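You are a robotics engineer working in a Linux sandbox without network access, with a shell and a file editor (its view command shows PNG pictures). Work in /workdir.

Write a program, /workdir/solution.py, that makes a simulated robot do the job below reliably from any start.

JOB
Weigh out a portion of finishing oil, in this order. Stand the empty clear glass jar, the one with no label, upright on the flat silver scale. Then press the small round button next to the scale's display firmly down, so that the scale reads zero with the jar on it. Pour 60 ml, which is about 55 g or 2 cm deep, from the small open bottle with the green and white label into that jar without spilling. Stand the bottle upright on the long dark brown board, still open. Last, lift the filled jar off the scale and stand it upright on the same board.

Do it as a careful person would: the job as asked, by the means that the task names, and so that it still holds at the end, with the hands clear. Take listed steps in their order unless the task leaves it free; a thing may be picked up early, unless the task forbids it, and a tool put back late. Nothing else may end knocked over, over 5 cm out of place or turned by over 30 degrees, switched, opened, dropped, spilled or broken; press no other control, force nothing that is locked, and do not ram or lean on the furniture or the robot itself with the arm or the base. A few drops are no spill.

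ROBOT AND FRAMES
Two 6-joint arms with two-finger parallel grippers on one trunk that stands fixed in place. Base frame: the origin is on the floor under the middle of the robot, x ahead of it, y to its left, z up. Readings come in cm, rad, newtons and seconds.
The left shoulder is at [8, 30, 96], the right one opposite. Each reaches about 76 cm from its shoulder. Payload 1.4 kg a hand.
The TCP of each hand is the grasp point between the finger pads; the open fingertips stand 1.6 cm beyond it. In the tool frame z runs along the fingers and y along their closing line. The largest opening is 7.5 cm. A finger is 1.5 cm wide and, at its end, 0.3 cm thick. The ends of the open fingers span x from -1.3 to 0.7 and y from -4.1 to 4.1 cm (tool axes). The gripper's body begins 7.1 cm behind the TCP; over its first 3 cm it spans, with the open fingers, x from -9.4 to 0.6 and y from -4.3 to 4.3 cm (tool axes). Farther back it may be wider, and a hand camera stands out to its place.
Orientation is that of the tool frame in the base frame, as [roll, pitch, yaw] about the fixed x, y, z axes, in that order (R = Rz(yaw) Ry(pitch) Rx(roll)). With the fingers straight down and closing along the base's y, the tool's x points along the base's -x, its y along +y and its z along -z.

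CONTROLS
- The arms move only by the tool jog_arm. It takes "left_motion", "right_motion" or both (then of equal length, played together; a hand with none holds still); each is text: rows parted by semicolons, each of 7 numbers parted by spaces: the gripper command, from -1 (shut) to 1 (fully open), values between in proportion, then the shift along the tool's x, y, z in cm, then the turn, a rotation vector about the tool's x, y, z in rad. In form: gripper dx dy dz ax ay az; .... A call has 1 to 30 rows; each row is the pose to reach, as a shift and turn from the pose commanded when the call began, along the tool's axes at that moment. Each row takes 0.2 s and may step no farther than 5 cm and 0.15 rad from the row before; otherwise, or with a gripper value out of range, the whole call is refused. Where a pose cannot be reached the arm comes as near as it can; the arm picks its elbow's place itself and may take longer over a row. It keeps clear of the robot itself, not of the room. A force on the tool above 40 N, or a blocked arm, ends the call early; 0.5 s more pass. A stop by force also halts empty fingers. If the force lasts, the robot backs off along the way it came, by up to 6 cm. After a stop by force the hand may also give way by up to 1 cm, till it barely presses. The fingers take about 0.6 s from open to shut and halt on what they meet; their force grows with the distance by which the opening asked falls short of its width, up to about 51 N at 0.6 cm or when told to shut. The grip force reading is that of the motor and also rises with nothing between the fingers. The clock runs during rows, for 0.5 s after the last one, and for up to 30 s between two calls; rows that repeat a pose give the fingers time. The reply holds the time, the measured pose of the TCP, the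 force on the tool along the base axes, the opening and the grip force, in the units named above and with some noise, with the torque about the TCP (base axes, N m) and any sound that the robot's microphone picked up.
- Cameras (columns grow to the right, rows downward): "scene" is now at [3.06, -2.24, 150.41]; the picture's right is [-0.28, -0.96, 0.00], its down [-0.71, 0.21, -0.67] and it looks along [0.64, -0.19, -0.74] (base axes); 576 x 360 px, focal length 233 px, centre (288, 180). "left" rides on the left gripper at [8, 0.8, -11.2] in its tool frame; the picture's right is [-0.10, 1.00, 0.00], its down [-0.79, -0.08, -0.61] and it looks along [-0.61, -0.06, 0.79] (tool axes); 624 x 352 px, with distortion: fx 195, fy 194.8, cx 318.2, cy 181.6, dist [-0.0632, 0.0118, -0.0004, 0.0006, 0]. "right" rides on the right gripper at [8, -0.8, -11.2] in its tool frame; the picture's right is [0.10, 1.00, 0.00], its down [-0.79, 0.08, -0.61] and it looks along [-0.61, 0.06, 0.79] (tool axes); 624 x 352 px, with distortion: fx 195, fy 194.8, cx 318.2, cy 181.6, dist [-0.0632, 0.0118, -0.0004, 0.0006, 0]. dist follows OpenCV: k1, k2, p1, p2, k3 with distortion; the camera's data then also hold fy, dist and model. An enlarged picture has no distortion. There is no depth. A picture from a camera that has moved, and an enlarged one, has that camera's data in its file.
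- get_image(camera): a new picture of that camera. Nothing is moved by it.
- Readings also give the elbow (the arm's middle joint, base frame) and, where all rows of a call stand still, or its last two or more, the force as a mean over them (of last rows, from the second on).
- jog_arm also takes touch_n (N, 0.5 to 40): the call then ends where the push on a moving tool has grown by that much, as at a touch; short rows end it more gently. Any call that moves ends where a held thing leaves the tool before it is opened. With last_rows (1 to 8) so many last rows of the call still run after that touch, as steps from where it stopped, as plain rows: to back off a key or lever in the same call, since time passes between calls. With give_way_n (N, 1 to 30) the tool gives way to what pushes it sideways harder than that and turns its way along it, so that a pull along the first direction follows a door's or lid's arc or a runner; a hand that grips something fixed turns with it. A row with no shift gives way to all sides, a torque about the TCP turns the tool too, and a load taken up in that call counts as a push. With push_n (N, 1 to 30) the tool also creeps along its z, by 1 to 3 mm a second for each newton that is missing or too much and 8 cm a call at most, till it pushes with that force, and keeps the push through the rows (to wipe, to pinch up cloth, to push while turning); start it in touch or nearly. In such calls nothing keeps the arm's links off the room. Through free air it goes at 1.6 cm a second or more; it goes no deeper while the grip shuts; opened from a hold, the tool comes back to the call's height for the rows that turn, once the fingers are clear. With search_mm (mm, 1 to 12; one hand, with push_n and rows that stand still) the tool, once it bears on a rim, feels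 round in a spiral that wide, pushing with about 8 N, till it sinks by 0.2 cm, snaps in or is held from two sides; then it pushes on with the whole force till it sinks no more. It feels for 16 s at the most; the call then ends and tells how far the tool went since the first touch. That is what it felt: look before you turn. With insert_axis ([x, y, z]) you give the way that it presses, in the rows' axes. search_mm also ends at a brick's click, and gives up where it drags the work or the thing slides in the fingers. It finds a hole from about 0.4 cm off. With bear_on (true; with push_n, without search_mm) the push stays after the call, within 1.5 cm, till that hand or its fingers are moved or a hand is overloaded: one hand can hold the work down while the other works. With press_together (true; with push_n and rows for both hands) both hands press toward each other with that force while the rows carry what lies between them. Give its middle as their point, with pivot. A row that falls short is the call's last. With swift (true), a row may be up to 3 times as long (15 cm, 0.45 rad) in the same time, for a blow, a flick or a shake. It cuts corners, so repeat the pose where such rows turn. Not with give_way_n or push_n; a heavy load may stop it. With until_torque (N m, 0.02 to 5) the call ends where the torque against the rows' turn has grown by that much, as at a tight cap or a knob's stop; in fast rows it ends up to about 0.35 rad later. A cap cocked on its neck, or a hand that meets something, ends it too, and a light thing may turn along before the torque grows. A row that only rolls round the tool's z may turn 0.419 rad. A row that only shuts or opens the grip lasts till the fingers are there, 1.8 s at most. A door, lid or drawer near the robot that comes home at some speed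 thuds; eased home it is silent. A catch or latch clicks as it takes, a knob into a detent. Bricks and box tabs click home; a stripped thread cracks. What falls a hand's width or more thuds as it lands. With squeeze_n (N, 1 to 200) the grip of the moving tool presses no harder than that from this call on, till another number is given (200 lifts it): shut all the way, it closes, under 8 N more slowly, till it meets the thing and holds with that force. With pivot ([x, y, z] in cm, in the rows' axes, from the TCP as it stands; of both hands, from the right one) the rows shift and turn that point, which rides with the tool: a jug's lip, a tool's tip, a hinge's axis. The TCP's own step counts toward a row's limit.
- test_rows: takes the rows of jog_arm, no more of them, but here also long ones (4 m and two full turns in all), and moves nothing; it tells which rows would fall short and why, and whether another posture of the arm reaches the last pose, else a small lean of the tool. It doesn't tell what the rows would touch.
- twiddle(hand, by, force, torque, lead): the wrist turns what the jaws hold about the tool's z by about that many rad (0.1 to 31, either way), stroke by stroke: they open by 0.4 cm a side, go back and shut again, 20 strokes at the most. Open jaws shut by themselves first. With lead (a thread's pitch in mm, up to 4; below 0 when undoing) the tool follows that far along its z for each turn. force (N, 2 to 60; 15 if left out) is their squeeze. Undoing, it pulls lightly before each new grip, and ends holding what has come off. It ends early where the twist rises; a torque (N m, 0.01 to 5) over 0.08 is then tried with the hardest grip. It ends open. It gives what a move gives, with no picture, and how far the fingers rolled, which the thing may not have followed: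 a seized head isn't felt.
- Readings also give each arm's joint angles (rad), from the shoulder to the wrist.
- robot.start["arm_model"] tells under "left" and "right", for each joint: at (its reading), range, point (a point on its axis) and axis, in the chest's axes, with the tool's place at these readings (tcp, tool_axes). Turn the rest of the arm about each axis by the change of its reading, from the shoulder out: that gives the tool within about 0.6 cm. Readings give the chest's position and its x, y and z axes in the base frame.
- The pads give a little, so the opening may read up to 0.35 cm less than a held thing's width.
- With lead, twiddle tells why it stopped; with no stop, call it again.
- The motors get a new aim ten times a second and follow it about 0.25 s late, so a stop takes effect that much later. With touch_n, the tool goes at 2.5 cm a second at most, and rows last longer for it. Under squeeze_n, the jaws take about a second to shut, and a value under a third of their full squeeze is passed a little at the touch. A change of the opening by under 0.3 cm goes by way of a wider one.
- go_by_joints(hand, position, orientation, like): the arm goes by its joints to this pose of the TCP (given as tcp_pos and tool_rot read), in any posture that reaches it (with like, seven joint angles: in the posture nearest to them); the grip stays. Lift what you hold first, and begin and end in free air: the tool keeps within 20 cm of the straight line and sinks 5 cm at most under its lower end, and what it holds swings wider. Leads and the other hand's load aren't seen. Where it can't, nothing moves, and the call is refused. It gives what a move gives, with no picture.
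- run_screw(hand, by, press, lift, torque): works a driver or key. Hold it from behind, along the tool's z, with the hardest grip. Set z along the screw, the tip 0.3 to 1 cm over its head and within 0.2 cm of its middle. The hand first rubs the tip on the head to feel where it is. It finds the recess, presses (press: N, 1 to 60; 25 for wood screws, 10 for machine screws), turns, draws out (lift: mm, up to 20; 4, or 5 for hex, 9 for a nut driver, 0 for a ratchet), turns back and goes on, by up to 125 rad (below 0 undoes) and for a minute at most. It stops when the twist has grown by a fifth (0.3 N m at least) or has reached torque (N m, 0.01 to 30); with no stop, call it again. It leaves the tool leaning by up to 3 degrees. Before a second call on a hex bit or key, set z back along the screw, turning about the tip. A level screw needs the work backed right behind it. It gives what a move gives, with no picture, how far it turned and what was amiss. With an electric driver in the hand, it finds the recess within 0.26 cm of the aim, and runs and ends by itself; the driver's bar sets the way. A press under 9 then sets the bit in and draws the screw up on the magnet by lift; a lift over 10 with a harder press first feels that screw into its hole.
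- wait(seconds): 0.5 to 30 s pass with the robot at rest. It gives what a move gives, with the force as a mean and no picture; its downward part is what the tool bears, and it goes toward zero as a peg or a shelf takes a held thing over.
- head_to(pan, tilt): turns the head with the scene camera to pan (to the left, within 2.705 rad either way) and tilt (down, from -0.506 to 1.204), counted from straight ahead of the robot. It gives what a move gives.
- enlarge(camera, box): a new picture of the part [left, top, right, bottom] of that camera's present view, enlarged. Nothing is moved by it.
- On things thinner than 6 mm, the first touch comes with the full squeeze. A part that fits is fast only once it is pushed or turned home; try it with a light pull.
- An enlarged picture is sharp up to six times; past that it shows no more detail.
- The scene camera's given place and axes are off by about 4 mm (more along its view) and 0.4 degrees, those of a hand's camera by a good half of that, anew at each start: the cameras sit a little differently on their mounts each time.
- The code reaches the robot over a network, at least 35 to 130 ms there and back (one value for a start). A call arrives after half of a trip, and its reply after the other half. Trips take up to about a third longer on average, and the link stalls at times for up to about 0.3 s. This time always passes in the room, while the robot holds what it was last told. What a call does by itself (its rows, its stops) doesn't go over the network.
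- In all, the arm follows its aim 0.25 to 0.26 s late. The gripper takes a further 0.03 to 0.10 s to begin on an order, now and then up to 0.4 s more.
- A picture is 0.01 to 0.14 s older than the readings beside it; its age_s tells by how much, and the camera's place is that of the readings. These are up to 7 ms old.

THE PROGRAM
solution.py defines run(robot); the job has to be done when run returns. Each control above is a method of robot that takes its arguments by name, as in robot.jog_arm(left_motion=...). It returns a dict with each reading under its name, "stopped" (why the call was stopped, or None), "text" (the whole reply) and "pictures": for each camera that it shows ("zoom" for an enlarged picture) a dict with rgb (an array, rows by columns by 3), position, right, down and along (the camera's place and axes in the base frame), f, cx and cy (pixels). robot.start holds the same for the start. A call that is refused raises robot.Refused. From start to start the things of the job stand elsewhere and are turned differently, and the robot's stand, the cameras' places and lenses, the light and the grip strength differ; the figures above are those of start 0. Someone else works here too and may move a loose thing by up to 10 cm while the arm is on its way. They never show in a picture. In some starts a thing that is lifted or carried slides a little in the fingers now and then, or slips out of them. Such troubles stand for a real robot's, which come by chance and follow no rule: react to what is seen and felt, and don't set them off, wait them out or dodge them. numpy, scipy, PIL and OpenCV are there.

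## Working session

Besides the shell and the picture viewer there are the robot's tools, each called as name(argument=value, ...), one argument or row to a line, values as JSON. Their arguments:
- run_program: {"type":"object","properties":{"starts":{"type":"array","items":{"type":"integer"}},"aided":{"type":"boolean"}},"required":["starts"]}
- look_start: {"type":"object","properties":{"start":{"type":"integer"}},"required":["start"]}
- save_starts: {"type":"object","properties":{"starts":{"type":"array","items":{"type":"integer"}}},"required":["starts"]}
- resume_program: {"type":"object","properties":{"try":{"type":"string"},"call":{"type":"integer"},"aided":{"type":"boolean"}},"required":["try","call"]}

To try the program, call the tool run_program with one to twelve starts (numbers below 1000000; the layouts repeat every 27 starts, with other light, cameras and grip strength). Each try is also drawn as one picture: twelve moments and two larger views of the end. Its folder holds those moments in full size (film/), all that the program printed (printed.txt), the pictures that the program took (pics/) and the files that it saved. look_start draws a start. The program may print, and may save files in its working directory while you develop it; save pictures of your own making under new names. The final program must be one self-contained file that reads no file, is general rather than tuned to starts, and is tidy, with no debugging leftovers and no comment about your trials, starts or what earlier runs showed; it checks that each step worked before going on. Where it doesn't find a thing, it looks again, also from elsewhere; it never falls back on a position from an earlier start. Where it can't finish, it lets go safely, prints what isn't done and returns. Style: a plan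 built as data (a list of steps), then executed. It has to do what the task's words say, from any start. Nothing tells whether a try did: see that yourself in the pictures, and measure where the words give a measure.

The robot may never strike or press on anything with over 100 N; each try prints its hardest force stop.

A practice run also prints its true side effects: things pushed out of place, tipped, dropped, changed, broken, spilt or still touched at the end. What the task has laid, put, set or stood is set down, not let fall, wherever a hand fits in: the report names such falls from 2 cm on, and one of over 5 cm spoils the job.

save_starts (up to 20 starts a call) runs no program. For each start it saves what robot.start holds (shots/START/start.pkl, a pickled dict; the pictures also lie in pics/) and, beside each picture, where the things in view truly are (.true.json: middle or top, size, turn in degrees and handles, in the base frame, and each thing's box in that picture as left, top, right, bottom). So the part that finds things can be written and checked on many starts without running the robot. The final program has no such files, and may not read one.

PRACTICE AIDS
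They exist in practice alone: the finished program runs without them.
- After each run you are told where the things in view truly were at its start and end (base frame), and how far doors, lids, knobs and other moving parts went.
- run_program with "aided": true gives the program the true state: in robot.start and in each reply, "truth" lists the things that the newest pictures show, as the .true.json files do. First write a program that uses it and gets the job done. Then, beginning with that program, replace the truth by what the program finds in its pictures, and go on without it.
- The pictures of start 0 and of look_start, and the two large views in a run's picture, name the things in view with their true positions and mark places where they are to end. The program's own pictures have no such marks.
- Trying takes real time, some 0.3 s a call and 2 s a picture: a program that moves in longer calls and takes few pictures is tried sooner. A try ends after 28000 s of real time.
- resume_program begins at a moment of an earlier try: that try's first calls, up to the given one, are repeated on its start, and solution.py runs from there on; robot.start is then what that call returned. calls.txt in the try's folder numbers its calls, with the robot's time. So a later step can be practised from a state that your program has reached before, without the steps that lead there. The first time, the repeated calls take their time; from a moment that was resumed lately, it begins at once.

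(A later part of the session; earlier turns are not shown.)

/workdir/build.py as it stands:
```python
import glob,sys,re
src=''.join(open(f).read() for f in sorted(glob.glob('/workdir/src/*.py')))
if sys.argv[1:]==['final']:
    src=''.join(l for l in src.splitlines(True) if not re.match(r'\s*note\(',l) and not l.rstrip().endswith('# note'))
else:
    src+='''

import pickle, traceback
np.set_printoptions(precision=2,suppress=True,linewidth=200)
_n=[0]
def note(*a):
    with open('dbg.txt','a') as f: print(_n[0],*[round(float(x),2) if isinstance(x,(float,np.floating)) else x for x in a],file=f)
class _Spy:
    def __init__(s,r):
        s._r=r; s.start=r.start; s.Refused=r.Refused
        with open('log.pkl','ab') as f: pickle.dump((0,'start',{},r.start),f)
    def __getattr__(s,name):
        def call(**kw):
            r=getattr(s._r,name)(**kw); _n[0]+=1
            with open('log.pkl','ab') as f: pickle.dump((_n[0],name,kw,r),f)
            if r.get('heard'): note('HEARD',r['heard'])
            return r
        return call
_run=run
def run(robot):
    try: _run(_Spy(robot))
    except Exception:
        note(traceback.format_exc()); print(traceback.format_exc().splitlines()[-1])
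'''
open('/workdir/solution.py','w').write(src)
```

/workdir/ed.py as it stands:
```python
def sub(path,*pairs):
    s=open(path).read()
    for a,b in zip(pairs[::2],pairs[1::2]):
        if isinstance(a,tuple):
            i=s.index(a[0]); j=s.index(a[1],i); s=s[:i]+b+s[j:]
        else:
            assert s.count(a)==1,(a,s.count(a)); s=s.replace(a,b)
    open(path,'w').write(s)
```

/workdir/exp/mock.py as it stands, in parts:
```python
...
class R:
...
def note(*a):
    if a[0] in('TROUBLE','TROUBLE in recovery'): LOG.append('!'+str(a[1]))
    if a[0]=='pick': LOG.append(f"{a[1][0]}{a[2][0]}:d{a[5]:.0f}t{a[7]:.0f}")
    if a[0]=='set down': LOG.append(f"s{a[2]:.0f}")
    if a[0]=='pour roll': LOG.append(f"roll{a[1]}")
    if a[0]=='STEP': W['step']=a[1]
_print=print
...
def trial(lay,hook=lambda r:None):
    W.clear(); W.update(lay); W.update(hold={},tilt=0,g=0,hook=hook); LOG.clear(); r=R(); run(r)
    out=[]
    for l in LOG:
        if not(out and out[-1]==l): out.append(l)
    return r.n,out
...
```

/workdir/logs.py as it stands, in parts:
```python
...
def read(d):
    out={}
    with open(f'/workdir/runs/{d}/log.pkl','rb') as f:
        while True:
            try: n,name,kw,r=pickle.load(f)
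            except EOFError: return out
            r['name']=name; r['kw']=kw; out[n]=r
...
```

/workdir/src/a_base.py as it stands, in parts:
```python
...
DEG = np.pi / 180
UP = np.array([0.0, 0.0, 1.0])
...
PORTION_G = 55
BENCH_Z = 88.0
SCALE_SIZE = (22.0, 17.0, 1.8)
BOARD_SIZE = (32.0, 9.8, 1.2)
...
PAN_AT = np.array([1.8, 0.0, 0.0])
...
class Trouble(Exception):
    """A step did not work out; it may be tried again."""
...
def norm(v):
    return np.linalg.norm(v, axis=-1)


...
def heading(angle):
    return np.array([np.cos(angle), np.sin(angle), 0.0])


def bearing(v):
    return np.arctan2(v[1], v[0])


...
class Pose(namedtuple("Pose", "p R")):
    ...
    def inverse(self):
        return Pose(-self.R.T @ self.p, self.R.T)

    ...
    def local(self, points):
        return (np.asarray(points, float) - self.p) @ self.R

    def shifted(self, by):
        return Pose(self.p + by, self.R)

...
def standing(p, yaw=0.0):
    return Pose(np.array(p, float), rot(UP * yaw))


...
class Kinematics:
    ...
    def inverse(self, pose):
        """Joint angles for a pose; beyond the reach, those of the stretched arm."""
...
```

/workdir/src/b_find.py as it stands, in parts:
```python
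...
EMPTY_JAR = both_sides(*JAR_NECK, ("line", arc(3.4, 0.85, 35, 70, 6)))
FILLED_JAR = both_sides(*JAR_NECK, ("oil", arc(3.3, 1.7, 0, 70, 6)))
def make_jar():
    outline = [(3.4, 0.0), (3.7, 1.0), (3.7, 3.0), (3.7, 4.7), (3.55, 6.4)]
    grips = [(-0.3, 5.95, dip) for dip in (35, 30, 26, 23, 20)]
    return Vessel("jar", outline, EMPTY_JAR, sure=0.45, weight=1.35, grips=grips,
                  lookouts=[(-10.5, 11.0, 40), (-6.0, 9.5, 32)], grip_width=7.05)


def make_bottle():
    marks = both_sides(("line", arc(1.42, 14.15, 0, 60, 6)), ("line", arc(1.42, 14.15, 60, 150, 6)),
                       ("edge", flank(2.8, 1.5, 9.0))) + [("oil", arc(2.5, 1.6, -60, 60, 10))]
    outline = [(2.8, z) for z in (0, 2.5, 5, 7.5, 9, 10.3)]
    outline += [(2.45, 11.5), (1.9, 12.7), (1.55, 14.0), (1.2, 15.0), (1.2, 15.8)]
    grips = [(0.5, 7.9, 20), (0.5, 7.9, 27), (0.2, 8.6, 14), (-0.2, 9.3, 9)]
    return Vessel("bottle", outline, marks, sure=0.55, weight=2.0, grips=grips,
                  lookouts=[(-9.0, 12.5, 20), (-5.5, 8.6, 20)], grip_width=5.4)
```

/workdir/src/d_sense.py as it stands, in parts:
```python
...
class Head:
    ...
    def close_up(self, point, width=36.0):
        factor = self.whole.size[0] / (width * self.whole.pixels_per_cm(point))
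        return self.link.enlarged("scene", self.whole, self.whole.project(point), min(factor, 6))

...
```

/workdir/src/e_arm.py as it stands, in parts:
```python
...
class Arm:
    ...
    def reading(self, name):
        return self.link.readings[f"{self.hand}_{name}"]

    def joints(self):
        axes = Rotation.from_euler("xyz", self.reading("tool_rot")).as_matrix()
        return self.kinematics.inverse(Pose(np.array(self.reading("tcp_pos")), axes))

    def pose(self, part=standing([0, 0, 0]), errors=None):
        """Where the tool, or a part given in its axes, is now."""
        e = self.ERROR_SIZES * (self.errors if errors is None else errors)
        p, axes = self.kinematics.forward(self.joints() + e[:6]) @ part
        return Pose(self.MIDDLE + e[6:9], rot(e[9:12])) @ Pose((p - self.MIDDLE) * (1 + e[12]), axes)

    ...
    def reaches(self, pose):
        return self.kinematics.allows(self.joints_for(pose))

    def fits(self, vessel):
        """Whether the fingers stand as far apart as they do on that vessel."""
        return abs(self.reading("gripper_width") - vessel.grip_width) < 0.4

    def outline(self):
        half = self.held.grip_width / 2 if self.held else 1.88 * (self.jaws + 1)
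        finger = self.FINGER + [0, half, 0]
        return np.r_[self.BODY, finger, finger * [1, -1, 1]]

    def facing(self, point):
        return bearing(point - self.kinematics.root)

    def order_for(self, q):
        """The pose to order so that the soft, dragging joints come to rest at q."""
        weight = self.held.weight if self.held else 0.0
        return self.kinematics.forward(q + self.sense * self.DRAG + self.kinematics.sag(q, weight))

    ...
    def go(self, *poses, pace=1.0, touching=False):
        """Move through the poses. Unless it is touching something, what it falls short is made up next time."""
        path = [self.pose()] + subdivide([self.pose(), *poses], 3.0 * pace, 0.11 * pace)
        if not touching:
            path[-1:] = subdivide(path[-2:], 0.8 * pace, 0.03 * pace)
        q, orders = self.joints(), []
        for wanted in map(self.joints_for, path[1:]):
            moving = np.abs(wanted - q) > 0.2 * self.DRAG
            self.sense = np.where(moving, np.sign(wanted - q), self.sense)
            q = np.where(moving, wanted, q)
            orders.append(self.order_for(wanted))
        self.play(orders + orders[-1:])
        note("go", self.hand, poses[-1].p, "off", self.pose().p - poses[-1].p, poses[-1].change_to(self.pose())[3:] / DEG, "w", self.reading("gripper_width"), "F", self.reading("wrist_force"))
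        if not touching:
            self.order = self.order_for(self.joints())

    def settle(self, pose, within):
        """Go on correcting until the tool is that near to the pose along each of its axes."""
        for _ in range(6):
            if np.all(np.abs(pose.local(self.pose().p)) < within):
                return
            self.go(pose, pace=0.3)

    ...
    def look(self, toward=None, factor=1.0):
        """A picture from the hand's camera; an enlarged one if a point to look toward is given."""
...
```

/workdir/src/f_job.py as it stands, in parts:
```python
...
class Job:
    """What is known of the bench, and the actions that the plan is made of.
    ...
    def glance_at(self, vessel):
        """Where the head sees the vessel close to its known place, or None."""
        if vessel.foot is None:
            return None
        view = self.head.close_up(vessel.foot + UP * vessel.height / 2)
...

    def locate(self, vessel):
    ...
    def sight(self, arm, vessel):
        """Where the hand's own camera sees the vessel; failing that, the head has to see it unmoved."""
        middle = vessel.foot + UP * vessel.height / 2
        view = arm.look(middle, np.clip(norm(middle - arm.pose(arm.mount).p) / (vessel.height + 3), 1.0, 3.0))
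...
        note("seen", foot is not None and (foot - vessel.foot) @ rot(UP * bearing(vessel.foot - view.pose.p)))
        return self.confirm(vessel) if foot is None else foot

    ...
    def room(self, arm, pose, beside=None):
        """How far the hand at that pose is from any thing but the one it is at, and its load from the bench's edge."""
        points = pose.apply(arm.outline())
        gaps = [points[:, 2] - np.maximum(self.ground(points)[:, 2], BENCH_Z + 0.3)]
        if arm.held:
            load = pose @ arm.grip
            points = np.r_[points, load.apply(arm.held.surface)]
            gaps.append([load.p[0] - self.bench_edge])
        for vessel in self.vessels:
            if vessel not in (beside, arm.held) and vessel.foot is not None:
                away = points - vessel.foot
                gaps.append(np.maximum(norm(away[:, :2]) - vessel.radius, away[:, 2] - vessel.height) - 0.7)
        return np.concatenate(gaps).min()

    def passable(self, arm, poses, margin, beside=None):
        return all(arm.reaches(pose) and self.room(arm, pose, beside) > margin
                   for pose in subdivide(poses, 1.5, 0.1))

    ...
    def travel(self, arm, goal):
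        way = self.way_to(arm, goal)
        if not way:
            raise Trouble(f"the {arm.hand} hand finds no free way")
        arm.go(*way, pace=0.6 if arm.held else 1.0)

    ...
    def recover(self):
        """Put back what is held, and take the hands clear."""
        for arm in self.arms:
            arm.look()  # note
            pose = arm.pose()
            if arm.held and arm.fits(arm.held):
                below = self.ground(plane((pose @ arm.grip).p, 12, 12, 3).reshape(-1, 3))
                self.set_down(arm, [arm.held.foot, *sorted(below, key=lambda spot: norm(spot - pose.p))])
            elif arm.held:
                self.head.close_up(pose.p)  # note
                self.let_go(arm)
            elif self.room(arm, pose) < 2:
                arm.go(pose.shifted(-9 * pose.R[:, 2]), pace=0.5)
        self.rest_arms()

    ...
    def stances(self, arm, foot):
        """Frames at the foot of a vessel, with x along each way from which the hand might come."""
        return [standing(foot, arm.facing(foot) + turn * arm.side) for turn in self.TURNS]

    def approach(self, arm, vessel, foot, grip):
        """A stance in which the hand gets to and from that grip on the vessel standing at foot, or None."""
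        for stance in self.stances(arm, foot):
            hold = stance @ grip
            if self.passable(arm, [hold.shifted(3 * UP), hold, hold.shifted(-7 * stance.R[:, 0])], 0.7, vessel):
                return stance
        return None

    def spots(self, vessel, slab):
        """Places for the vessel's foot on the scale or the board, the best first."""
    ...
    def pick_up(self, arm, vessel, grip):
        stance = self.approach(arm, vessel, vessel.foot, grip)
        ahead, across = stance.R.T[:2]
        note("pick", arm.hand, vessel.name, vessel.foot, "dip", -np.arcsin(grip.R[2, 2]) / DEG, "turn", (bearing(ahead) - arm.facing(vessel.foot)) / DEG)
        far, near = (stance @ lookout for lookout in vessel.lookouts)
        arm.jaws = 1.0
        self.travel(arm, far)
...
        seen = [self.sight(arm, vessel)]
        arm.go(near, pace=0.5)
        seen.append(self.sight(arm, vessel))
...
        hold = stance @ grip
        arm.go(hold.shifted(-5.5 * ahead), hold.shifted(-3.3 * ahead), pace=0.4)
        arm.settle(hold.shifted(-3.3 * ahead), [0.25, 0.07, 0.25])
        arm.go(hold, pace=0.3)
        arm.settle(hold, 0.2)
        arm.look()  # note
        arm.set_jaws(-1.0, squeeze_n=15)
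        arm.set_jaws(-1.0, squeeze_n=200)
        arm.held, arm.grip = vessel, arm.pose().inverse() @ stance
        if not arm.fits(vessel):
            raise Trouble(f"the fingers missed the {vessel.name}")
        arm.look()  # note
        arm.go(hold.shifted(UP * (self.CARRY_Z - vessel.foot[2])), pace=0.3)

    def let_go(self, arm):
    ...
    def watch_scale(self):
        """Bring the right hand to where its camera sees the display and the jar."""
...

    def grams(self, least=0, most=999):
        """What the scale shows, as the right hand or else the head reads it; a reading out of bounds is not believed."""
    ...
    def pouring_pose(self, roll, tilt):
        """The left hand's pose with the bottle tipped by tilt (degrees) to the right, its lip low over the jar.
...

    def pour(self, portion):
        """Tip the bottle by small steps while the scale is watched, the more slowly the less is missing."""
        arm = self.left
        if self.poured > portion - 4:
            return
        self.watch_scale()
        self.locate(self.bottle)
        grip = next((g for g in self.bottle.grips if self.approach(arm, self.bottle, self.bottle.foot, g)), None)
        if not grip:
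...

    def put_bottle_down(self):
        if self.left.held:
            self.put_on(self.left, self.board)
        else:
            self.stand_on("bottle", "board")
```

```bash
cd /workdir && python3 - <<'E'
from ed import sub
sub('src/e_arm.py',
'''        if not touching:
            self.order = self.order_for(self.joints())
''','''        if not touching:
            self.order = self.order_for(self.joints())
        if self.held and not self.holds():
            raise Trouble(f"the {self.held.name} has slipped out of the fingers")
''',
('    def fits(','    def outline'),'''    def holds(self):
        """Whether the fingers stand as far apart as they should on what they have taken."""
        return abs(self.reading("gripper_width") - self.held.grip_width) < 0.45

''')
sub('src/f_job.py',
'if arm.held and arm.fits(arm.held):','if arm.held and arm.holds():',
'if not arm.fits(vessel):','if not arm.holds():',
'''        arm.go(hold.shifted(UP * (self.CARRY_Z - vessel.foot[2])), pace=0.3)
''','''        lifted = hold.shifted(UP * (self.CARRY_Z - vessel.foot[2]))
        arm.go(lifted, pace=0.3)
        arm.settle(lifted, 0.4)
''',
('    def pour(self','    def put_bottle_down'),'''    def weigh(self, least=0):
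        self.poured = self.grams(least, self.poured + 40)
        self.jar.oil, self.bottle.oil = self.poured, -self.poured
        self.jar.marks = FILLED_JAR if self.poured > 8 else EMPTY_JAR
        return self.poured

    def pour(self, portion):
        arm, enough = self.left, portion - 3
        self.watch_scale()
        if self.weigh() >= enough:
            return
        self.locate(self.bottle)
        grip = next((g for g in self.bottle.grips if self.approach(arm, self.bottle, self.bottle.foot, g)), None)
        if not grip:
            raise Trouble("the bottle cannot be reached")
        self.pick_up(arm, self.bottle, grip)
        for roll in (40, 35, 30, 25, 20, 15, 8, 0):
            if all(arm.reaches(self.pouring_pose(roll, t)) for t in range(0, 96, 5)):
                break
        else:
            raise Trouble("the jar cannot be reached with the bottle")
        note("pour roll", roll)
        self.sight(self.right, self.jar)
        self.travel(arm, self.pouring_pose(roll, 0))
        for _ in range(3):
            self.sight(self.right, self.jar)
            try:
                arm.go(*(self.pouring_pose(roll, t) for t in range(5, 66, 5)), pace=0.8)
                self.sight(self.right, self.jar)
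                self.dose(roll, 65, portion)
            finally:
                tilt = np.arccos(min((arm.pose() @ arm.grip).R[2, 2], 1)) / DEG
                arm.go(*(self.pouring_pose(roll, t) for t in np.linspace(tilt, 0, 16)[1:]))
            if self.weigh() >= enough:
                note("POURED", self.poured)
                return
        raise Trouble("too little oil has run out")

    def dose(self, roll, tilt, portion):
        """Tip the bottle on by small steps while the scale is watched, for a flow that wanes toward the portion."""
        times, weights = [], []
        for _ in range(120):
            weights.append(self.weigh(least=self.poured - 2))
            times.append(self.link.readings["clock"])
            flow = (self.poured - np.interp(times[-1] - 2.0, times, weights)) / 2.0
            note("TILT", tilt, np.arccos((self.left.pose() @ self.left.grip).R[2, 2]) / DEG, self.poured, "flow", flow, times[-1])
            if self.poured + 0.65 * flow + self.AFTERFLOW >= portion:
                return
            if self.poured > 20 and weights[-2:][0] <= 20: self.right.look(self.jar.foot + 8 * UP, 2.0), self.left.look(), self.head.close_up(self.jar.foot + 8 * UP)  # note
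            wanted = np.clip((portion - self.poured) / 4, 1.2, 4)
            step = min(0.5 * (wanted - flow), 1.5 if tilt > 76 else 3.0)
            if step < 0.2:
                self.link.call("wait", seconds=0.6)
            elif tilt < 100:
                tilt += step
                self.left.go(self.pouring_pose(roll, tilt), pace=0.6)
            else:
                break
        raise Trouble("no more oil runs out")

''',
'        self.jar.oil, self.bottle.oil = self.poured, -self.poured\n','        self.jar.weight, self.bottle.weight = JAR_WEIGHT + self.poured / 100, BOTTLE_WEIGHT - self.poured / 100\n')
sub('src/b_find.py','weight=1.35','weight=JAR_WEIGHT','weight=2.0','weight=BOTTLE_WEIGHT')
sub('src/a_base.py','BENCH_Z = 88.0\n','JAR_WEIGHT, BOTTLE_WEIGHT = 1.35, 2.0  # newtons, before pouring\nBENCH_Z = 88.0\n')
E
python3 build.py; cat > exp/fuzz2.py <<'E'
__name__='x'
exec(open('/workdir/exp/mock.py').read())
from collections import Counter
rng=np.random.default_rng(1); res=Counter(); U=rng.uniform
def gap(P,size,p): return norm(np.maximum(np.abs(P.local(p)[:2])-np.array(size[:2])/2,0))
while sum(res.values())<int(sys.argv[1]):
    pan=np.array([rng.choice([53.3,58.3,63.3,63.3])+U(-1,1),rng.choice([-6,-11,-16])+U(-1,1),89.8])
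    l=dict(scale=standing(pan-PAN_AT),jar=pan+[U(-9,7),U(-27,-14),-1.8],bottle=pan+[U(-11,9),U(12,20),-1.8],board=standing(pan+[U(-5,13),U(25,32),-.6],U(-15,15)*DEG))
    if min(gap(l['board'],BOARD_SIZE,l['bottle']),gap(l['scale'],SCALE_SIZE,l['bottle']))<3.8 or gap(l['scale'],SCALE_SIZE,l['jar'])<4.7: continue
    n,out=trial(l); res[out[-1]+str(any('!' in o for o in out))]+=1
    if any('!' in o for o in out): _print(pan[:2].round(1),'jar',l['jar'][:2].round(1),'bot',l['bottle'][:2].round(1),'board',l['board'].p[:2].round(1),round(bearing(l['board'].R[:,0])/DEG),*out[2:7],out[-1])
_print(res)
E
python3 exp/fuzz2.py 300 | cut -c1-200
```

```text
[62.9 -5.9] jar [ 60.1 -24.3] bot [56.4  9.9] board [57.9 23.9] 11 lb:d20t0 roll30 s0 lj:d30t0 !there is no free place for the jar STOPPED
[63.5 -5.9] jar [ 61.8 -32.7] bot [62.9  7.2] board [58.6 24.7] 12 lb:d20t0 roll30 s0 lj:d30t0 !there is no free place for the jar STOPPED
[62.6 -5.1] jar [ 54.1 -21.8] bot [66.5 12.5] board [58.2 26.4] -9 lb:d20t0 roll35 s0 lj:d35t0 !there is no free place for the jar STOPPED
Counter({'DoneFalse': 297, 'STOPPEDTrue': 3})
```

```bash
cd /workdir && python3 - <<'E'
from ed import sub
sub('src/f_job.py',('        if arm.held:\n            margin, detours','        return None'),'''        if arm.held:
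            margin, detours = min(margin, 0.8), [(0, backs) for backs in sorted(product(range(0, 25, 4), repeat=2), key=sum)]
        else:
            detours = [(up, (back, back)) for up, back in ((0, 0), (6, 2), (12, 4), (12, 10), (18, 12))]
        for up, backs in detours:
            way = [end.shifted(up * UP - back * heading(arm.facing(end.p)))
                   for end, back in zip((start, goal), backs) if back]
            if self.passable(arm, [start, *way, goal], margin):
                return [*way, goal]
''')
E
python3 build.py; time python3 exp/fuzz2.py 400 | cut -c1-200
```

```text
[62.9 -5.9] jar [ 60.1 -24.3] bot [56.4  9.9] board [57.9 23.9] 11 lb:d20t0 roll30 s0 lj:d30t0 !there is no free place for the jar STOPPED
[63.5 -5.9] jar [ 61.8 -32.7] bot [62.9  7.2] board [58.6 24.7] 12 lb:d20t0 roll30 s0 lj:d30t0 !there is no free place for the jar STOPPED
[62.6 -5.1] jar [ 54.1 -21.8] bot [66.5 12.5] board [58.2 26.4] -9 lb:d20t0 roll35 s0 lj:d35t0 !there is no free place for the jar STOPPED
Counter({'DoneFalse': 397, 'STOPPEDTrue': 3})
real	3m7.174s
user	3m6.503s
sys	0m0.588s
```

```bash
cd /workdir && python3 - <<'E'
__name__='x'
exec(open('/workdir/exp/mock.py').read())
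pan=np.array([62.9,-5.9,89.8])
l=dict(scale=standing(pan-PAN_AT),jar=np.array([60.1,-24.3,88]),bottle=np.array([56.4,9.9,88]),board=standing([57.9,23.9,89.2],11*DEG))
sd=Job.set_down
def spy(s,arm,spots):
    try: return sd(s,arm,spots)
    except Trouble:
        for spot in spots[:3]:
            st=s.stances(arm,spot)[0]; down=st@arm.grip.inverse(); above=down.shifted(UP*2.6)
            _print(spot,s.bottle.foot,s.bench_edge,[ (round(s.room(arm,p),2),arm.reaches(p)) for p in (arm.pose(),above,down,down.shifted(-8*down.R[:,2]))])
        raise SystemExit
Job.set_down=spy
_print(trial(l))
E
```

```text
[52.01 22.76 89.2 ] [63.79 25.04 89.2 ] 46.900000000000006 [(np.float64(6.53), True), (np.float64(4.86), True), (np.float64(4.4), True), (np.float64(-1.73), True)]
[50.05 22.37 89.2 ] [63.79 25.04 89.2 ] 46.900000000000006 [(np.float64(6.53), True), (np.float64(3.15), True), (np.float64(3.15), True), (np.float64(-3.68), True)]
[48.08 21.99 89.2 ] [63.79 25.04 89.2 ] 46.900000000000006 [(np.float64(6.53), True), (np.float64(1.18), True), (np.float64(1.18), True), (np.float64(-5.62), True)]
```

```bash
cd /workdir && wc -l src/*.py && cat src/f_job.py src/z_plan.py
```

```text
  237 src/a_base.py
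  200 src/b_find.py
   43 src/c_display.py
  126 src/d_sense.py
  154 src/e_arm.py
  428 src/f_job.py
   41 src/z_plan.py
 1229 total
# ---------------------------------------------------------------- the job

class Job:
    """What is known of the bench, and the actions that the plan is made of.

    Each action does only what is still undone, and raises Trouble unless it sees that it worked.
    """

    CARRY_Z = BENCH_Z + 3.8
    WORK_AREA = plane([58, -8, 0], 23, 50, 0.3)
    AFTERFLOW = 2  # grams that still run out while the bottle is righted
    TURNS = np.array([0, 10, -10, 20, -20, 32, -32]) * DEG

    def __init__(self, robot):
        self.link = Link(robot)
        self.head = Head(self.link)
        self.left, self.right = self.arms = [Arm(self.link, hand) for hand in SIDE]
        self.jar, self.bottle = self.vessels = [make_jar(), make_bottle()]
        self.scale, self.board = self.slabs = [Slab("scale", SCALE_SIZE, scale_colour),
                                               Slab("board", BOARD_SIZE, board_colour)]
        self.grain, self.bench_edge, self.poured = None, None, 0

    # ------------------------------------------------------------ where things are

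    def ground(self, points):
        """The points, lowered or raised onto the bench, the scale or the board."""
        points = np.array(points, float)
        points[..., 2] = BENCH_Z + sum(slab.size[2] * slab.covers(points) for slab in self.slabs if slab.pose)
        return points

    def look_over_bench(self):
        self.head.turn_to_bench()
        survey = self.head.survey()
        self.grain, self.bench_edge = BenchGrain(survey), find_bench_edge(survey)
        for slab in self.slabs:
            slab.find(survey, self.bench_edge)
        for vessel in self.vessels:
            vessel.foot = vessel.search(survey, self.ground(self.WORK_AREA))

    def wide_views(self):
        """Looks over the whole bench: from the head with the hands out of the way, then from each free hand."""
        self.rest_arms()
        yield self.head.survey()
        for arm in self.arms:
            if not arm.held:
                self.travel(arm, Pose(np.array([44.0, 16 * arm.side, 113]), aim(-20 * DEG * arm.side, 52 * DEG)))
                views = [arm.look(), *(arm.look(np.array([58, y, BENCH_Z]), 2.0) for y in (-28, -5, 18))]
                self.travel(arm, arm.rest)
                yield from views

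    def unmoved(self, slab):
        return slab.pose and slab.lies_still(self.head.close_up(slab.pose.p, 80))

    def locate_slab(self, slab):
        if not (self.unmoved(slab) or any(slab.find(view, self.bench_edge) for view in self.wide_views())):
            raise Trouble(f"the {slab.name} is not to be seen")

    def glance_at(self, vessel):
        """Where the head sees the vessel close to its known place, or None."""
        if vessel.foot is None:
            return None
        view = self.head.close_up(vessel.foot + UP * vessel.height / 2)
        return vessel.search(view, self.ground(plane(vessel.foot, 11, 11, 0.3)))

    def locate(self, vessel):
        foot, views = self.glance_at(vessel), self.wide_views()
        while foot is None:
            view = next(views, None)
            if not view:
                raise Trouble(f"the {vessel.name} is not to be seen")
            foot = vessel.search(view, self.ground(self.WORK_AREA))
        vessel.foot = foot

    def find_things(self):
        for slab in self.slabs:
            self.locate_slab(slab)
        for vessel in self.vessels:
            self.locate(vessel)

    def confirm(self, vessel):
        """The head has to see the vessel at its known place."""
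        foot = self.glance_at(vessel)
        if foot is None or norm(foot - vessel.foot) > 0.5:
            raise Trouble(f"the {vessel.name} is no longer where it was")
        return foot

    def sight(self, arm, vessel):
        """Where the hand's own camera sees the vessel; failing that, the head has to see it unmoved."""
        middle = vessel.foot + UP * vessel.height / 2
        view = arm.look(middle, np.clip(norm(middle - arm.pose(arm.mount).p) / (vessel.height + 3), 1.0, 3.0))
        foot = vessel.search(view, plane(vessel.foot, 0.6, 0.6, 0.3))
        note("seen", foot is not None and (foot - vessel.foot) @ rot(UP * bearing(vessel.foot - view.pose.p)))
        return self.confirm(vessel) if foot is None else foot

    # ------------------------------------------------------------ getting about

    def room(self, arm, pose, beside=None):
        """How far the hand at that pose is from any thing but the one it is at, and its load from the bench's edge."""
        points = pose.apply(arm.outline())
        gaps = [points[:, 2] - np.maximum(self.ground(points)[:, 2], BENCH_Z + 0.3)]
        if arm.held:
            load = pose @ arm.grip
            points = np.r_[points, load.apply(arm.held.surface)]
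            gaps.append([load.p[0] - self.bench_edge])
        for vessel in self.vessels:
            if vessel not in (beside, arm.held) and vessel.foot is not None:
                away = points - vessel.foot
                gaps.append(np.maximum(norm(away[:, :2]) - vessel.radius, away[:, 2] - vessel.height) - 0.7)
        return np.concatenate(gaps).min()

    def passable(self, arm, poses, margin, beside=None):
        return all(arm.reaches(pose) and self.room(arm, pose, beside) > margin
                   for pose in subdivide(poses, 1.5, 0.1))

    def way_to(self, arm, goal):
        """Poses that lead past what stands in between: over it when empty, low and round it with a load."""
        start = arm.pose()
        margin = min(2.5, self.room(arm, start), self.room(arm, goal)) - 0.3
        if arm.held:
            margin, detours = min(margin, 0.8), [(0, backs) for backs in sorted(product(range(0, 25, 4), repeat=2), key=sum)]
        else:
            detours = [(up, (back, back)) for up, back in ((0, 0), (6, 2), (12, 4), (12, 10), (18, 12))]
        for up, backs in detours:
            way = [end.shifted(up * UP - back * heading(arm.facing(end.p)))
                   for end, back in zip((start, goal), backs) if back]
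            if self.passable(arm, [start, *way, goal], margin):
                return [*way, goal]
        return None

    def travel(self, arm, goal):
        way = self.way_to(arm, goal)
        if not way:
            raise Trouble(f"the {arm.hand} hand finds no free way")
        arm.go(*way, pace=0.6 if arm.held else 1.0)

    def raise_arms(self):
        for arm in self.arms:
            arm.go(arm.pose().shifted([-3, 0, 9]), arm.rest)

    def rest_arms(self):
        for arm in self.arms:
            if not arm.held and norm(arm.pose().p - arm.rest.p) > 4:
                self.travel(arm, arm.rest)

    def check_hands(self):
        """Let each hand look at the bench from a few sides, to learn where it really is."""
        for arm in self.arms:
            good = 0
            for x, y, z, azimuth, dip in ((50, 46, 104, 10, 55), (64, 40, 104, 25, 35),
                                          (58, 42, 104, 0, 40), (54, 0, 109, -32, 33)):
                self.travel(arm, Pose(np.array([x, y * arm.side, z], float), aim(azimuth * DEG * arm.side, dip * DEG)))
                if not good:
                    arm.find_fingertips()
                good += arm.take_bearings(self.grain)
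            self.travel(arm, arm.rest)
            if good < 2:
                raise Trouble(f"the {arm.hand} hand's camera cannot make out the bench")

    def recover(self):
        """Put back what is held, and take the hands clear."""
        for arm in self.arms:
            arm.look()  # note
            pose = arm.pose()
            if arm.held and arm.holds():
                below = self.ground(plane((pose @ arm.grip).p, 12, 12, 3).reshape(-1, 3))
                self.set_down(arm, [arm.held.foot, *sorted(below, key=lambda spot: norm(spot - pose.p))])
            elif arm.held:
                self.head.close_up(pose.p)  # note
                self.let_go(arm)
            elif self.room(arm, pose) < 2:
                arm.go(pose.shifted(-9 * pose.R[:, 2]), pace=0.5)
        self.rest_arms()

    # ------------------------------------------------------------ picking up and setting down

    def stances(self, arm, foot):
        """Frames at the foot of a vessel, with x along each way from which the hand might come."""
        return [standing(foot, arm.facing(foot) + turn * arm.side) for turn in self.TURNS]

    def approach(self, arm, vessel, foot, grip):
        """A stance in which the hand gets to and from that grip on the vessel standing at foot, or None."""
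        for stance in self.stances(arm, foot):
            hold = stance @ grip
            if self.passable(arm, [hold.shifted(3 * UP), hold, hold.shifted(-7 * stance.R[:, 0])], 0.7, vessel):
                return stance
        return None

    def spots(self, vessel, slab):
        """Places for the vessel's foot on the scale or the board, the best first."""
        if slab is self.scale:
            pan = slab.pose.apply(PAN_AT)
            nearer = np.clip(norm((pan - self.left.kinematics.root)[:2]) - 67.0, 0, 3.6)
            return [pan - nearer * heading(self.left.facing(pan))]
        if vessel is self.bottle:
            other, along = self.jar, (6, 4, 2, 0, -1.5, -5, -9, 11)
        else:
            other, along = self.bottle, (-6, -8, -10, -11, 0, 3, 6, 9)
        return sorted((slab.pose.apply([x, 0, 0]) for x in along), key=lambda spot: -min(norm(spot - other.foot), 11))

    def grip_for(self, vessel, slab):
        """An arm and a grip with which the vessel can be taken from its place to the slab, or None."""
        arms = sorted(self.arms, key=lambda arm: norm(vessel.foot - arm.kinematics.root))
        for arm, grip in product(arms if slab is self.scale else self.arms, vessel.grips):
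            if (self.approach(arm, vessel, vessel.foot, grip)
                    and any(self.approach(arm, vessel, spot, grip) for spot in self.spots(vessel, slab))):
                return arm, grip
        return None

    def pick_up(self, arm, vessel, grip):
        stance = self.approach(arm, vessel, vessel.foot, grip)
        ahead, across = stance.R.T[:2]
        note("pick", arm.hand, vessel.name, vessel.foot, "dip", -np.arcsin(grip.R[2, 2]) / DEG, "turn", (bearing(ahead) - arm.facing(vessel.foot)) / DEG)
        far, near = (stance @ lookout for lookout in vessel.lookouts)
        arm.jaws = 1.0
        self.travel(arm, far)
        arm.take_bearings(self.grain)
        seen = [self.sight(arm, vessel)]
        arm.go(near, pace=0.5)
        seen.append(self.sight(arm, vessel))
        stance = stance.shifted(across * (across @ (np.mean(seen, 0) - vessel.foot)))
        hold = stance @ grip
        arm.go(hold.shifted(-5.5 * ahead), hold.shifted(-3.3 * ahead), pace=0.4)
        arm.settle(hold.shifted(-3.3 * ahead), [0.25, 0.07, 0.25])
        arm.go(hold, pace=0.3)
        arm.settle(hold, 0.2)
        arm.look()  # note
        arm.set_jaws(-1.0, squeeze_n=15)
        arm.set_jaws(-1.0, squeeze_n=200)
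        arm.held, arm.grip = vessel, arm.pose().inverse() @ stance
        if not arm.holds():
            raise Trouble(f"the fingers missed the {vessel.name}")
        arm.look()  # note
        lifted = hold.shifted(UP * (self.CARRY_Z - vessel.foot[2]))
        arm.go(lifted, pace=0.3)
        arm.settle(lifted, 0.4)

    def let_go(self, arm):
        arm.held.foot = self.ground((arm.pose() @ arm.grip).p)
        arm.set_jaws(1.0)
        arm.held = None
        pose = arm.pose()
        arm.go(pose.shifted(-4 * pose.R[:, 2]), pose.shifted(2 * UP - 9 * pose.R[:, 2]), pace=0.4)

    def set_down(self, arm, spots):
        """Stand the held vessel on the first free and level one of the spots, lowering it till it bears."""
        level = (spot for spot in spots if np.ptp(self.ground(spot + arm.held.surface)[:, 2]) == 0)
        for stance in (stance for spot in level for stance in self.stances(arm, spot)):
            down = stance @ arm.grip.inverse()
            above = down.shifted(UP * (self.CARRY_Z - stance.p[2]))
            if self.passable(arm, [above, down, down.shifted(-8 * down.R[:, 2])], 0.4) and self.way_to(arm, above):
                break
        else:
            raise Trouble(f"there is no free place for the {arm.held.name}")
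        note("set down", stance.p, (bearing(stance.R[:, 0]) - arm.facing(stance.p)) / DEG)
        self.travel(arm, above)
        arm.look()  # note
        arm.go(down.shifted(0.7 * UP), pace=0.3)
        for drop in np.arange(-0.35, 3.0, 0.35):
            arm.go(down.shifted(-drop * UP), touching=True)
            if arm.pose().p[2] - down.p[2] + drop > 0.7:
                arm.ease(0.6)
                arm.look()  # note
                return self.let_go(arm)
        arm.go(above, pace=0.3)
        raise Trouble(f"nothing bears the {arm.held.name}")

    def stand_on(self, thing, support):
        vessel, slab = getattr(self, thing), getattr(self, support)
        self.rest_arms()
        self.find_things()
        if self.placed(vessel, slab):
            return
        if vessel is self.jar and slab is self.board and not self.grip_for(vessel, slab):
            self.stand_on("jar", "scale")
        choice = self.grip_for(vessel, slab)
        if not choice:
            raise Trouble(f"no hand can take the {thing} to the {support}")
        self.pick_up(choice[0], vessel, choice[1])
        self.put_on(choice[0], slab)

    def put_on(self, arm, slab):
        vessel = arm.held
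        if not self.unmoved(slab):
            raise Trouble(f"the {slab.name} is no longer where it was")
        self.set_down(arm, self.spots(vessel, slab))
        self.rest_arms()
        meant = vessel.foot  # note
        self.locate(vessel)
        note("stands", vessel.foot, vessel.foot - meant)
        if not self.placed(vessel, slab):
            raise Trouble(f"the {vessel.name} does not stand well on the {slab.name}")

    def placed(self, vessel, slab):
        """Whether the vessel stands at its spot on the scale's pan, or well inside the edges of the board."""
        if slab is self.scale:
            return norm(vessel.foot - self.spots(vessel, slab)[0]) < 1.5
        return slab.covers(vessel.foot + arc(0.8 * vessel.radius, 0)).all()

    # ------------------------------------------------------------ the scale

    def watch_scale(self):
        """Bring the right hand to where its camera sees the display and the jar."""
        self.travel(self.right, self.scale.pose @ Pose(np.array([-4.0, -15.0, 9.0]), aim(20 * DEG, 58 * DEG)))

    def grams(self, least=0, most=999):
        """What the scale shows, as the right hand or else the head reads it; a reading out of bounds is not believed."""
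        display = self.scale.pose @ standing(DISPLAY_AT)
        for look in (lambda: self.right.look(display.p, 3.0), lambda: self.head.close_up(display.p)) * 2:
            value = read_grams(look(), display)
            note("grams", value, self.link.readings["clock"])
            if value is not None and least <= value <= most:
                return value
        raise Trouble("the scale does not show what it should")

    def zero_scale(self):
        if self.poured:
            return
        arm, button = self.right, self.scale.pose.apply(BUTTON_AT)
        tip = standing([0.2, 0, 1.6]).inverse()
        for stance in self.stances(arm, button):
            touch = stance @ Pose(np.zeros(3), aim(0, 60 * DEG)) @ tip
            if self.passable(arm, [touch.shifted(7 * UP), touch.shifted(UP)], 0.7):
                break
        else:
            raise Trouble("the button cannot be reached")
        arm.jaws = -1.0
        self.travel(arm, touch.shifted(7 * UP))
        arm.take_bearings(self.grain)
        seen = find_button(arm.look(button, 2.0), button)
        note("button", seen, button)
        if seen is not None:
            touch = touch.shifted(seen - button)
        arm.go(touch.shifted(1.2 * UP), pace=0.5)
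        arm.settle(touch.shifted(1.2 * UP), 0.15)
        self.confirm(self.jar)
        for depth in (0, 0.6, 1.2, 1.8):
            arm.go(touch.shifted(-depth * UP), touching=True)
        arm.go(touch.shifted(5 * UP), pace=0.5)
        self.watch_scale()
        self.sight(arm, self.jar)
        self.grams(most=0)

    # ------------------------------------------------------------ pouring

    def pouring_pose(self, roll, tilt):
        """The left hand's pose with the bottle tipped by tilt (degrees) to the right, its lip low over the jar.

        roll (degrees) raises the wrist round the bottle's axis, which keeps the fingers off the jar.
        """
        level = rot(UP * (self.left.facing(self.jar.foot) + 4 * DEG))
        tipped = level @ rot([tilt * DEG, 0, 0])
        tilts = (0, 30, 55, 75, 95)
        lip = self.jar.foot + level @ [np.interp(tilt, tilts, (-4, -3, -0.7, 0, 0)),
                                       np.interp(tilt, tilts, (11, 5.5, 1.3, 0.7, 0.5)), self.jar.height + 2.2]
        roll = np.interp(tilt, (15, 70), (0, roll)) * DEG
        bottle = Pose(lip - tipped @ [0, -1.2, self.bottle.height], tipped @ rot(-UP * roll))
        hand = bottle @ self.left.grip.inverse()
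        points = np.r_[bottle.apply(self.bottle.surface), hand.apply(self.left.outline())] - self.jar.foot
        floor = np.interp(norm(points[:, :2]), (4.7, 7.0), (self.jar.height + 1.3, 2.2))
        return hand.shifted(UP * max(0, np.max(floor - points[:, 2])))

    def weigh(self, least=0):
        self.poured = self.grams(least, self.poured + 40)
        self.jar.weight, self.bottle.weight = JAR_WEIGHT + self.poured / 100, BOTTLE_WEIGHT - self.poured / 100
        self.jar.marks = FILLED_JAR if self.poured > 8 else EMPTY_JAR
        return self.poured

    def pour(self, portion):
        arm, enough = self.left, portion - 3
        self.watch_scale()
        if self.weigh() >= enough:
            return
        self.locate(self.bottle)
        grip = next((g for g in self.bottle.grips if self.approach(arm, self.bottle, self.bottle.foot, g)), None)
        if not grip:
            raise Trouble("the bottle cannot be reached")
        self.pick_up(arm, self.bottle, grip)
        for roll in (40, 35, 30, 25, 20, 15, 8, 0):
            if all(arm.reaches(self.pouring_pose(roll, t)) for t in range(0, 96, 5)):
                break
        else:
            raise Trouble("the jar cannot be reached with the bottle")
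        note("pour roll", roll)
        self.sight(self.right, self.jar)
        self.travel(arm, self.pouring_pose(roll, 0))
        for _ in range(3):
            self.sight(self.right, self.jar)
            try:
                arm.go(*(self.pouring_pose(roll, t) for t in range(5, 66, 5)), pace=0.8)
                self.sight(self.right, self.jar)
                self.dose(roll, 65, portion)
            finally:
                tilt = np.arccos(min((arm.pose() @ arm.grip).R[2, 2], 1)) / DEG
                arm.go(*(self.pouring_pose(roll, t) for t in np.linspace(tilt, 0, 16)[1:]))
            if self.weigh() >= enough:
                note("POURED", self.poured)
                return
        raise Trouble("too little oil has run out")

    def dose(self, roll, tilt, portion):
        """Tip the bottle on by small steps while the scale is watched, for a flow that wanes toward the portion."""
        times, weights = [], []
        for _ in range(120):
            weights.append(self.weigh(least=self.poured - 2))
            times.append(self.link.readings["clock"])
            flow = (self.poured - np.interp(times[-1] - 2.0, times, weights)) / 2.0
            note("TILT", tilt, np.arccos((self.left.pose() @ self.left.grip).R[2, 2]) / DEG, self.poured, "flow", flow, times[-1])
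            if self.poured + 0.65 * flow + self.AFTERFLOW >= portion:
                return
            if self.poured > 20 and weights[-2:][0] <= 20: self.right.look(self.jar.foot + 8 * UP, 2.0), self.left.look(), self.head.close_up(self.jar.foot + 8 * UP)  # note
            wanted = np.clip((portion - self.poured) / 4, 1.2, 4)
            step = min(0.5 * (wanted - flow), 1.5 if tilt > 76 else 3.0)
            if step < 0.2:
                self.link.call("wait", seconds=0.6)
            elif tilt < 100:
                tilt += step
                self.left.go(self.pouring_pose(roll, tilt), pace=0.6)
            else:
                break
        raise Trouble("no more oil runs out")

    def put_bottle_down(self):
        if self.left.held:
            self.put_on(self.left, self.board)
        else:
            self.stand_on("bottle", "board")


# ---------------------------------------------------------------- the plan

# After trouble in a step, the plan is taken up again `back` steps earlier.
Step = namedtuple("Step", "what action arguments back", defaults=((), 0))

PLAN = [
    Step("raise the hands", Job.raise_arms),
    Step("look over the bench", Job.look_over_bench),
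    Step("check where the hands are", Job.check_hands, back=1),
    Step("stand the empty jar on the scale", Job.stand_on, ("jar", "scale")),
    Step("zero the scale", Job.zero_scale, back=1),
    Step("pour the oil into the jar", Job.pour, (PORTION_G,), back=2),
    Step("stand the bottle on the board", Job.put_bottle_down),
    Step("stand the filled jar on the board", Job.stand_on, ("jar", "board"), back=1),
    Step("see that the bottle still stands on the board", Job.stand_on, ("bottle", "board")),
]
TRIES = 5


def run(robot):
    job, at, troubles = Job(robot), 0, [0] * len(PLAN)
    while at < len(PLAN):
        step = PLAN[at]
        note("STEP", step.what)
        try:
            step.action(job, *step.arguments)
            at += 1
        except Trouble as trouble:
            note("TROUBLE", trouble)
            troubles[at] += 1
            for _ in range(3):
                try:
                    job.recover()
                    break
                except Trouble as more:
                    note("TROUBLE in recovery", more)
            if troubles[at] == TRIES:
                print(f"Stopped, as {trouble}. Not done: " + "; ".join(rest.what for rest in PLAN[at:]) + ".")
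                return
            at -= step.back
    print(f"Done, with {job.poured} g of oil in the jar.")
```

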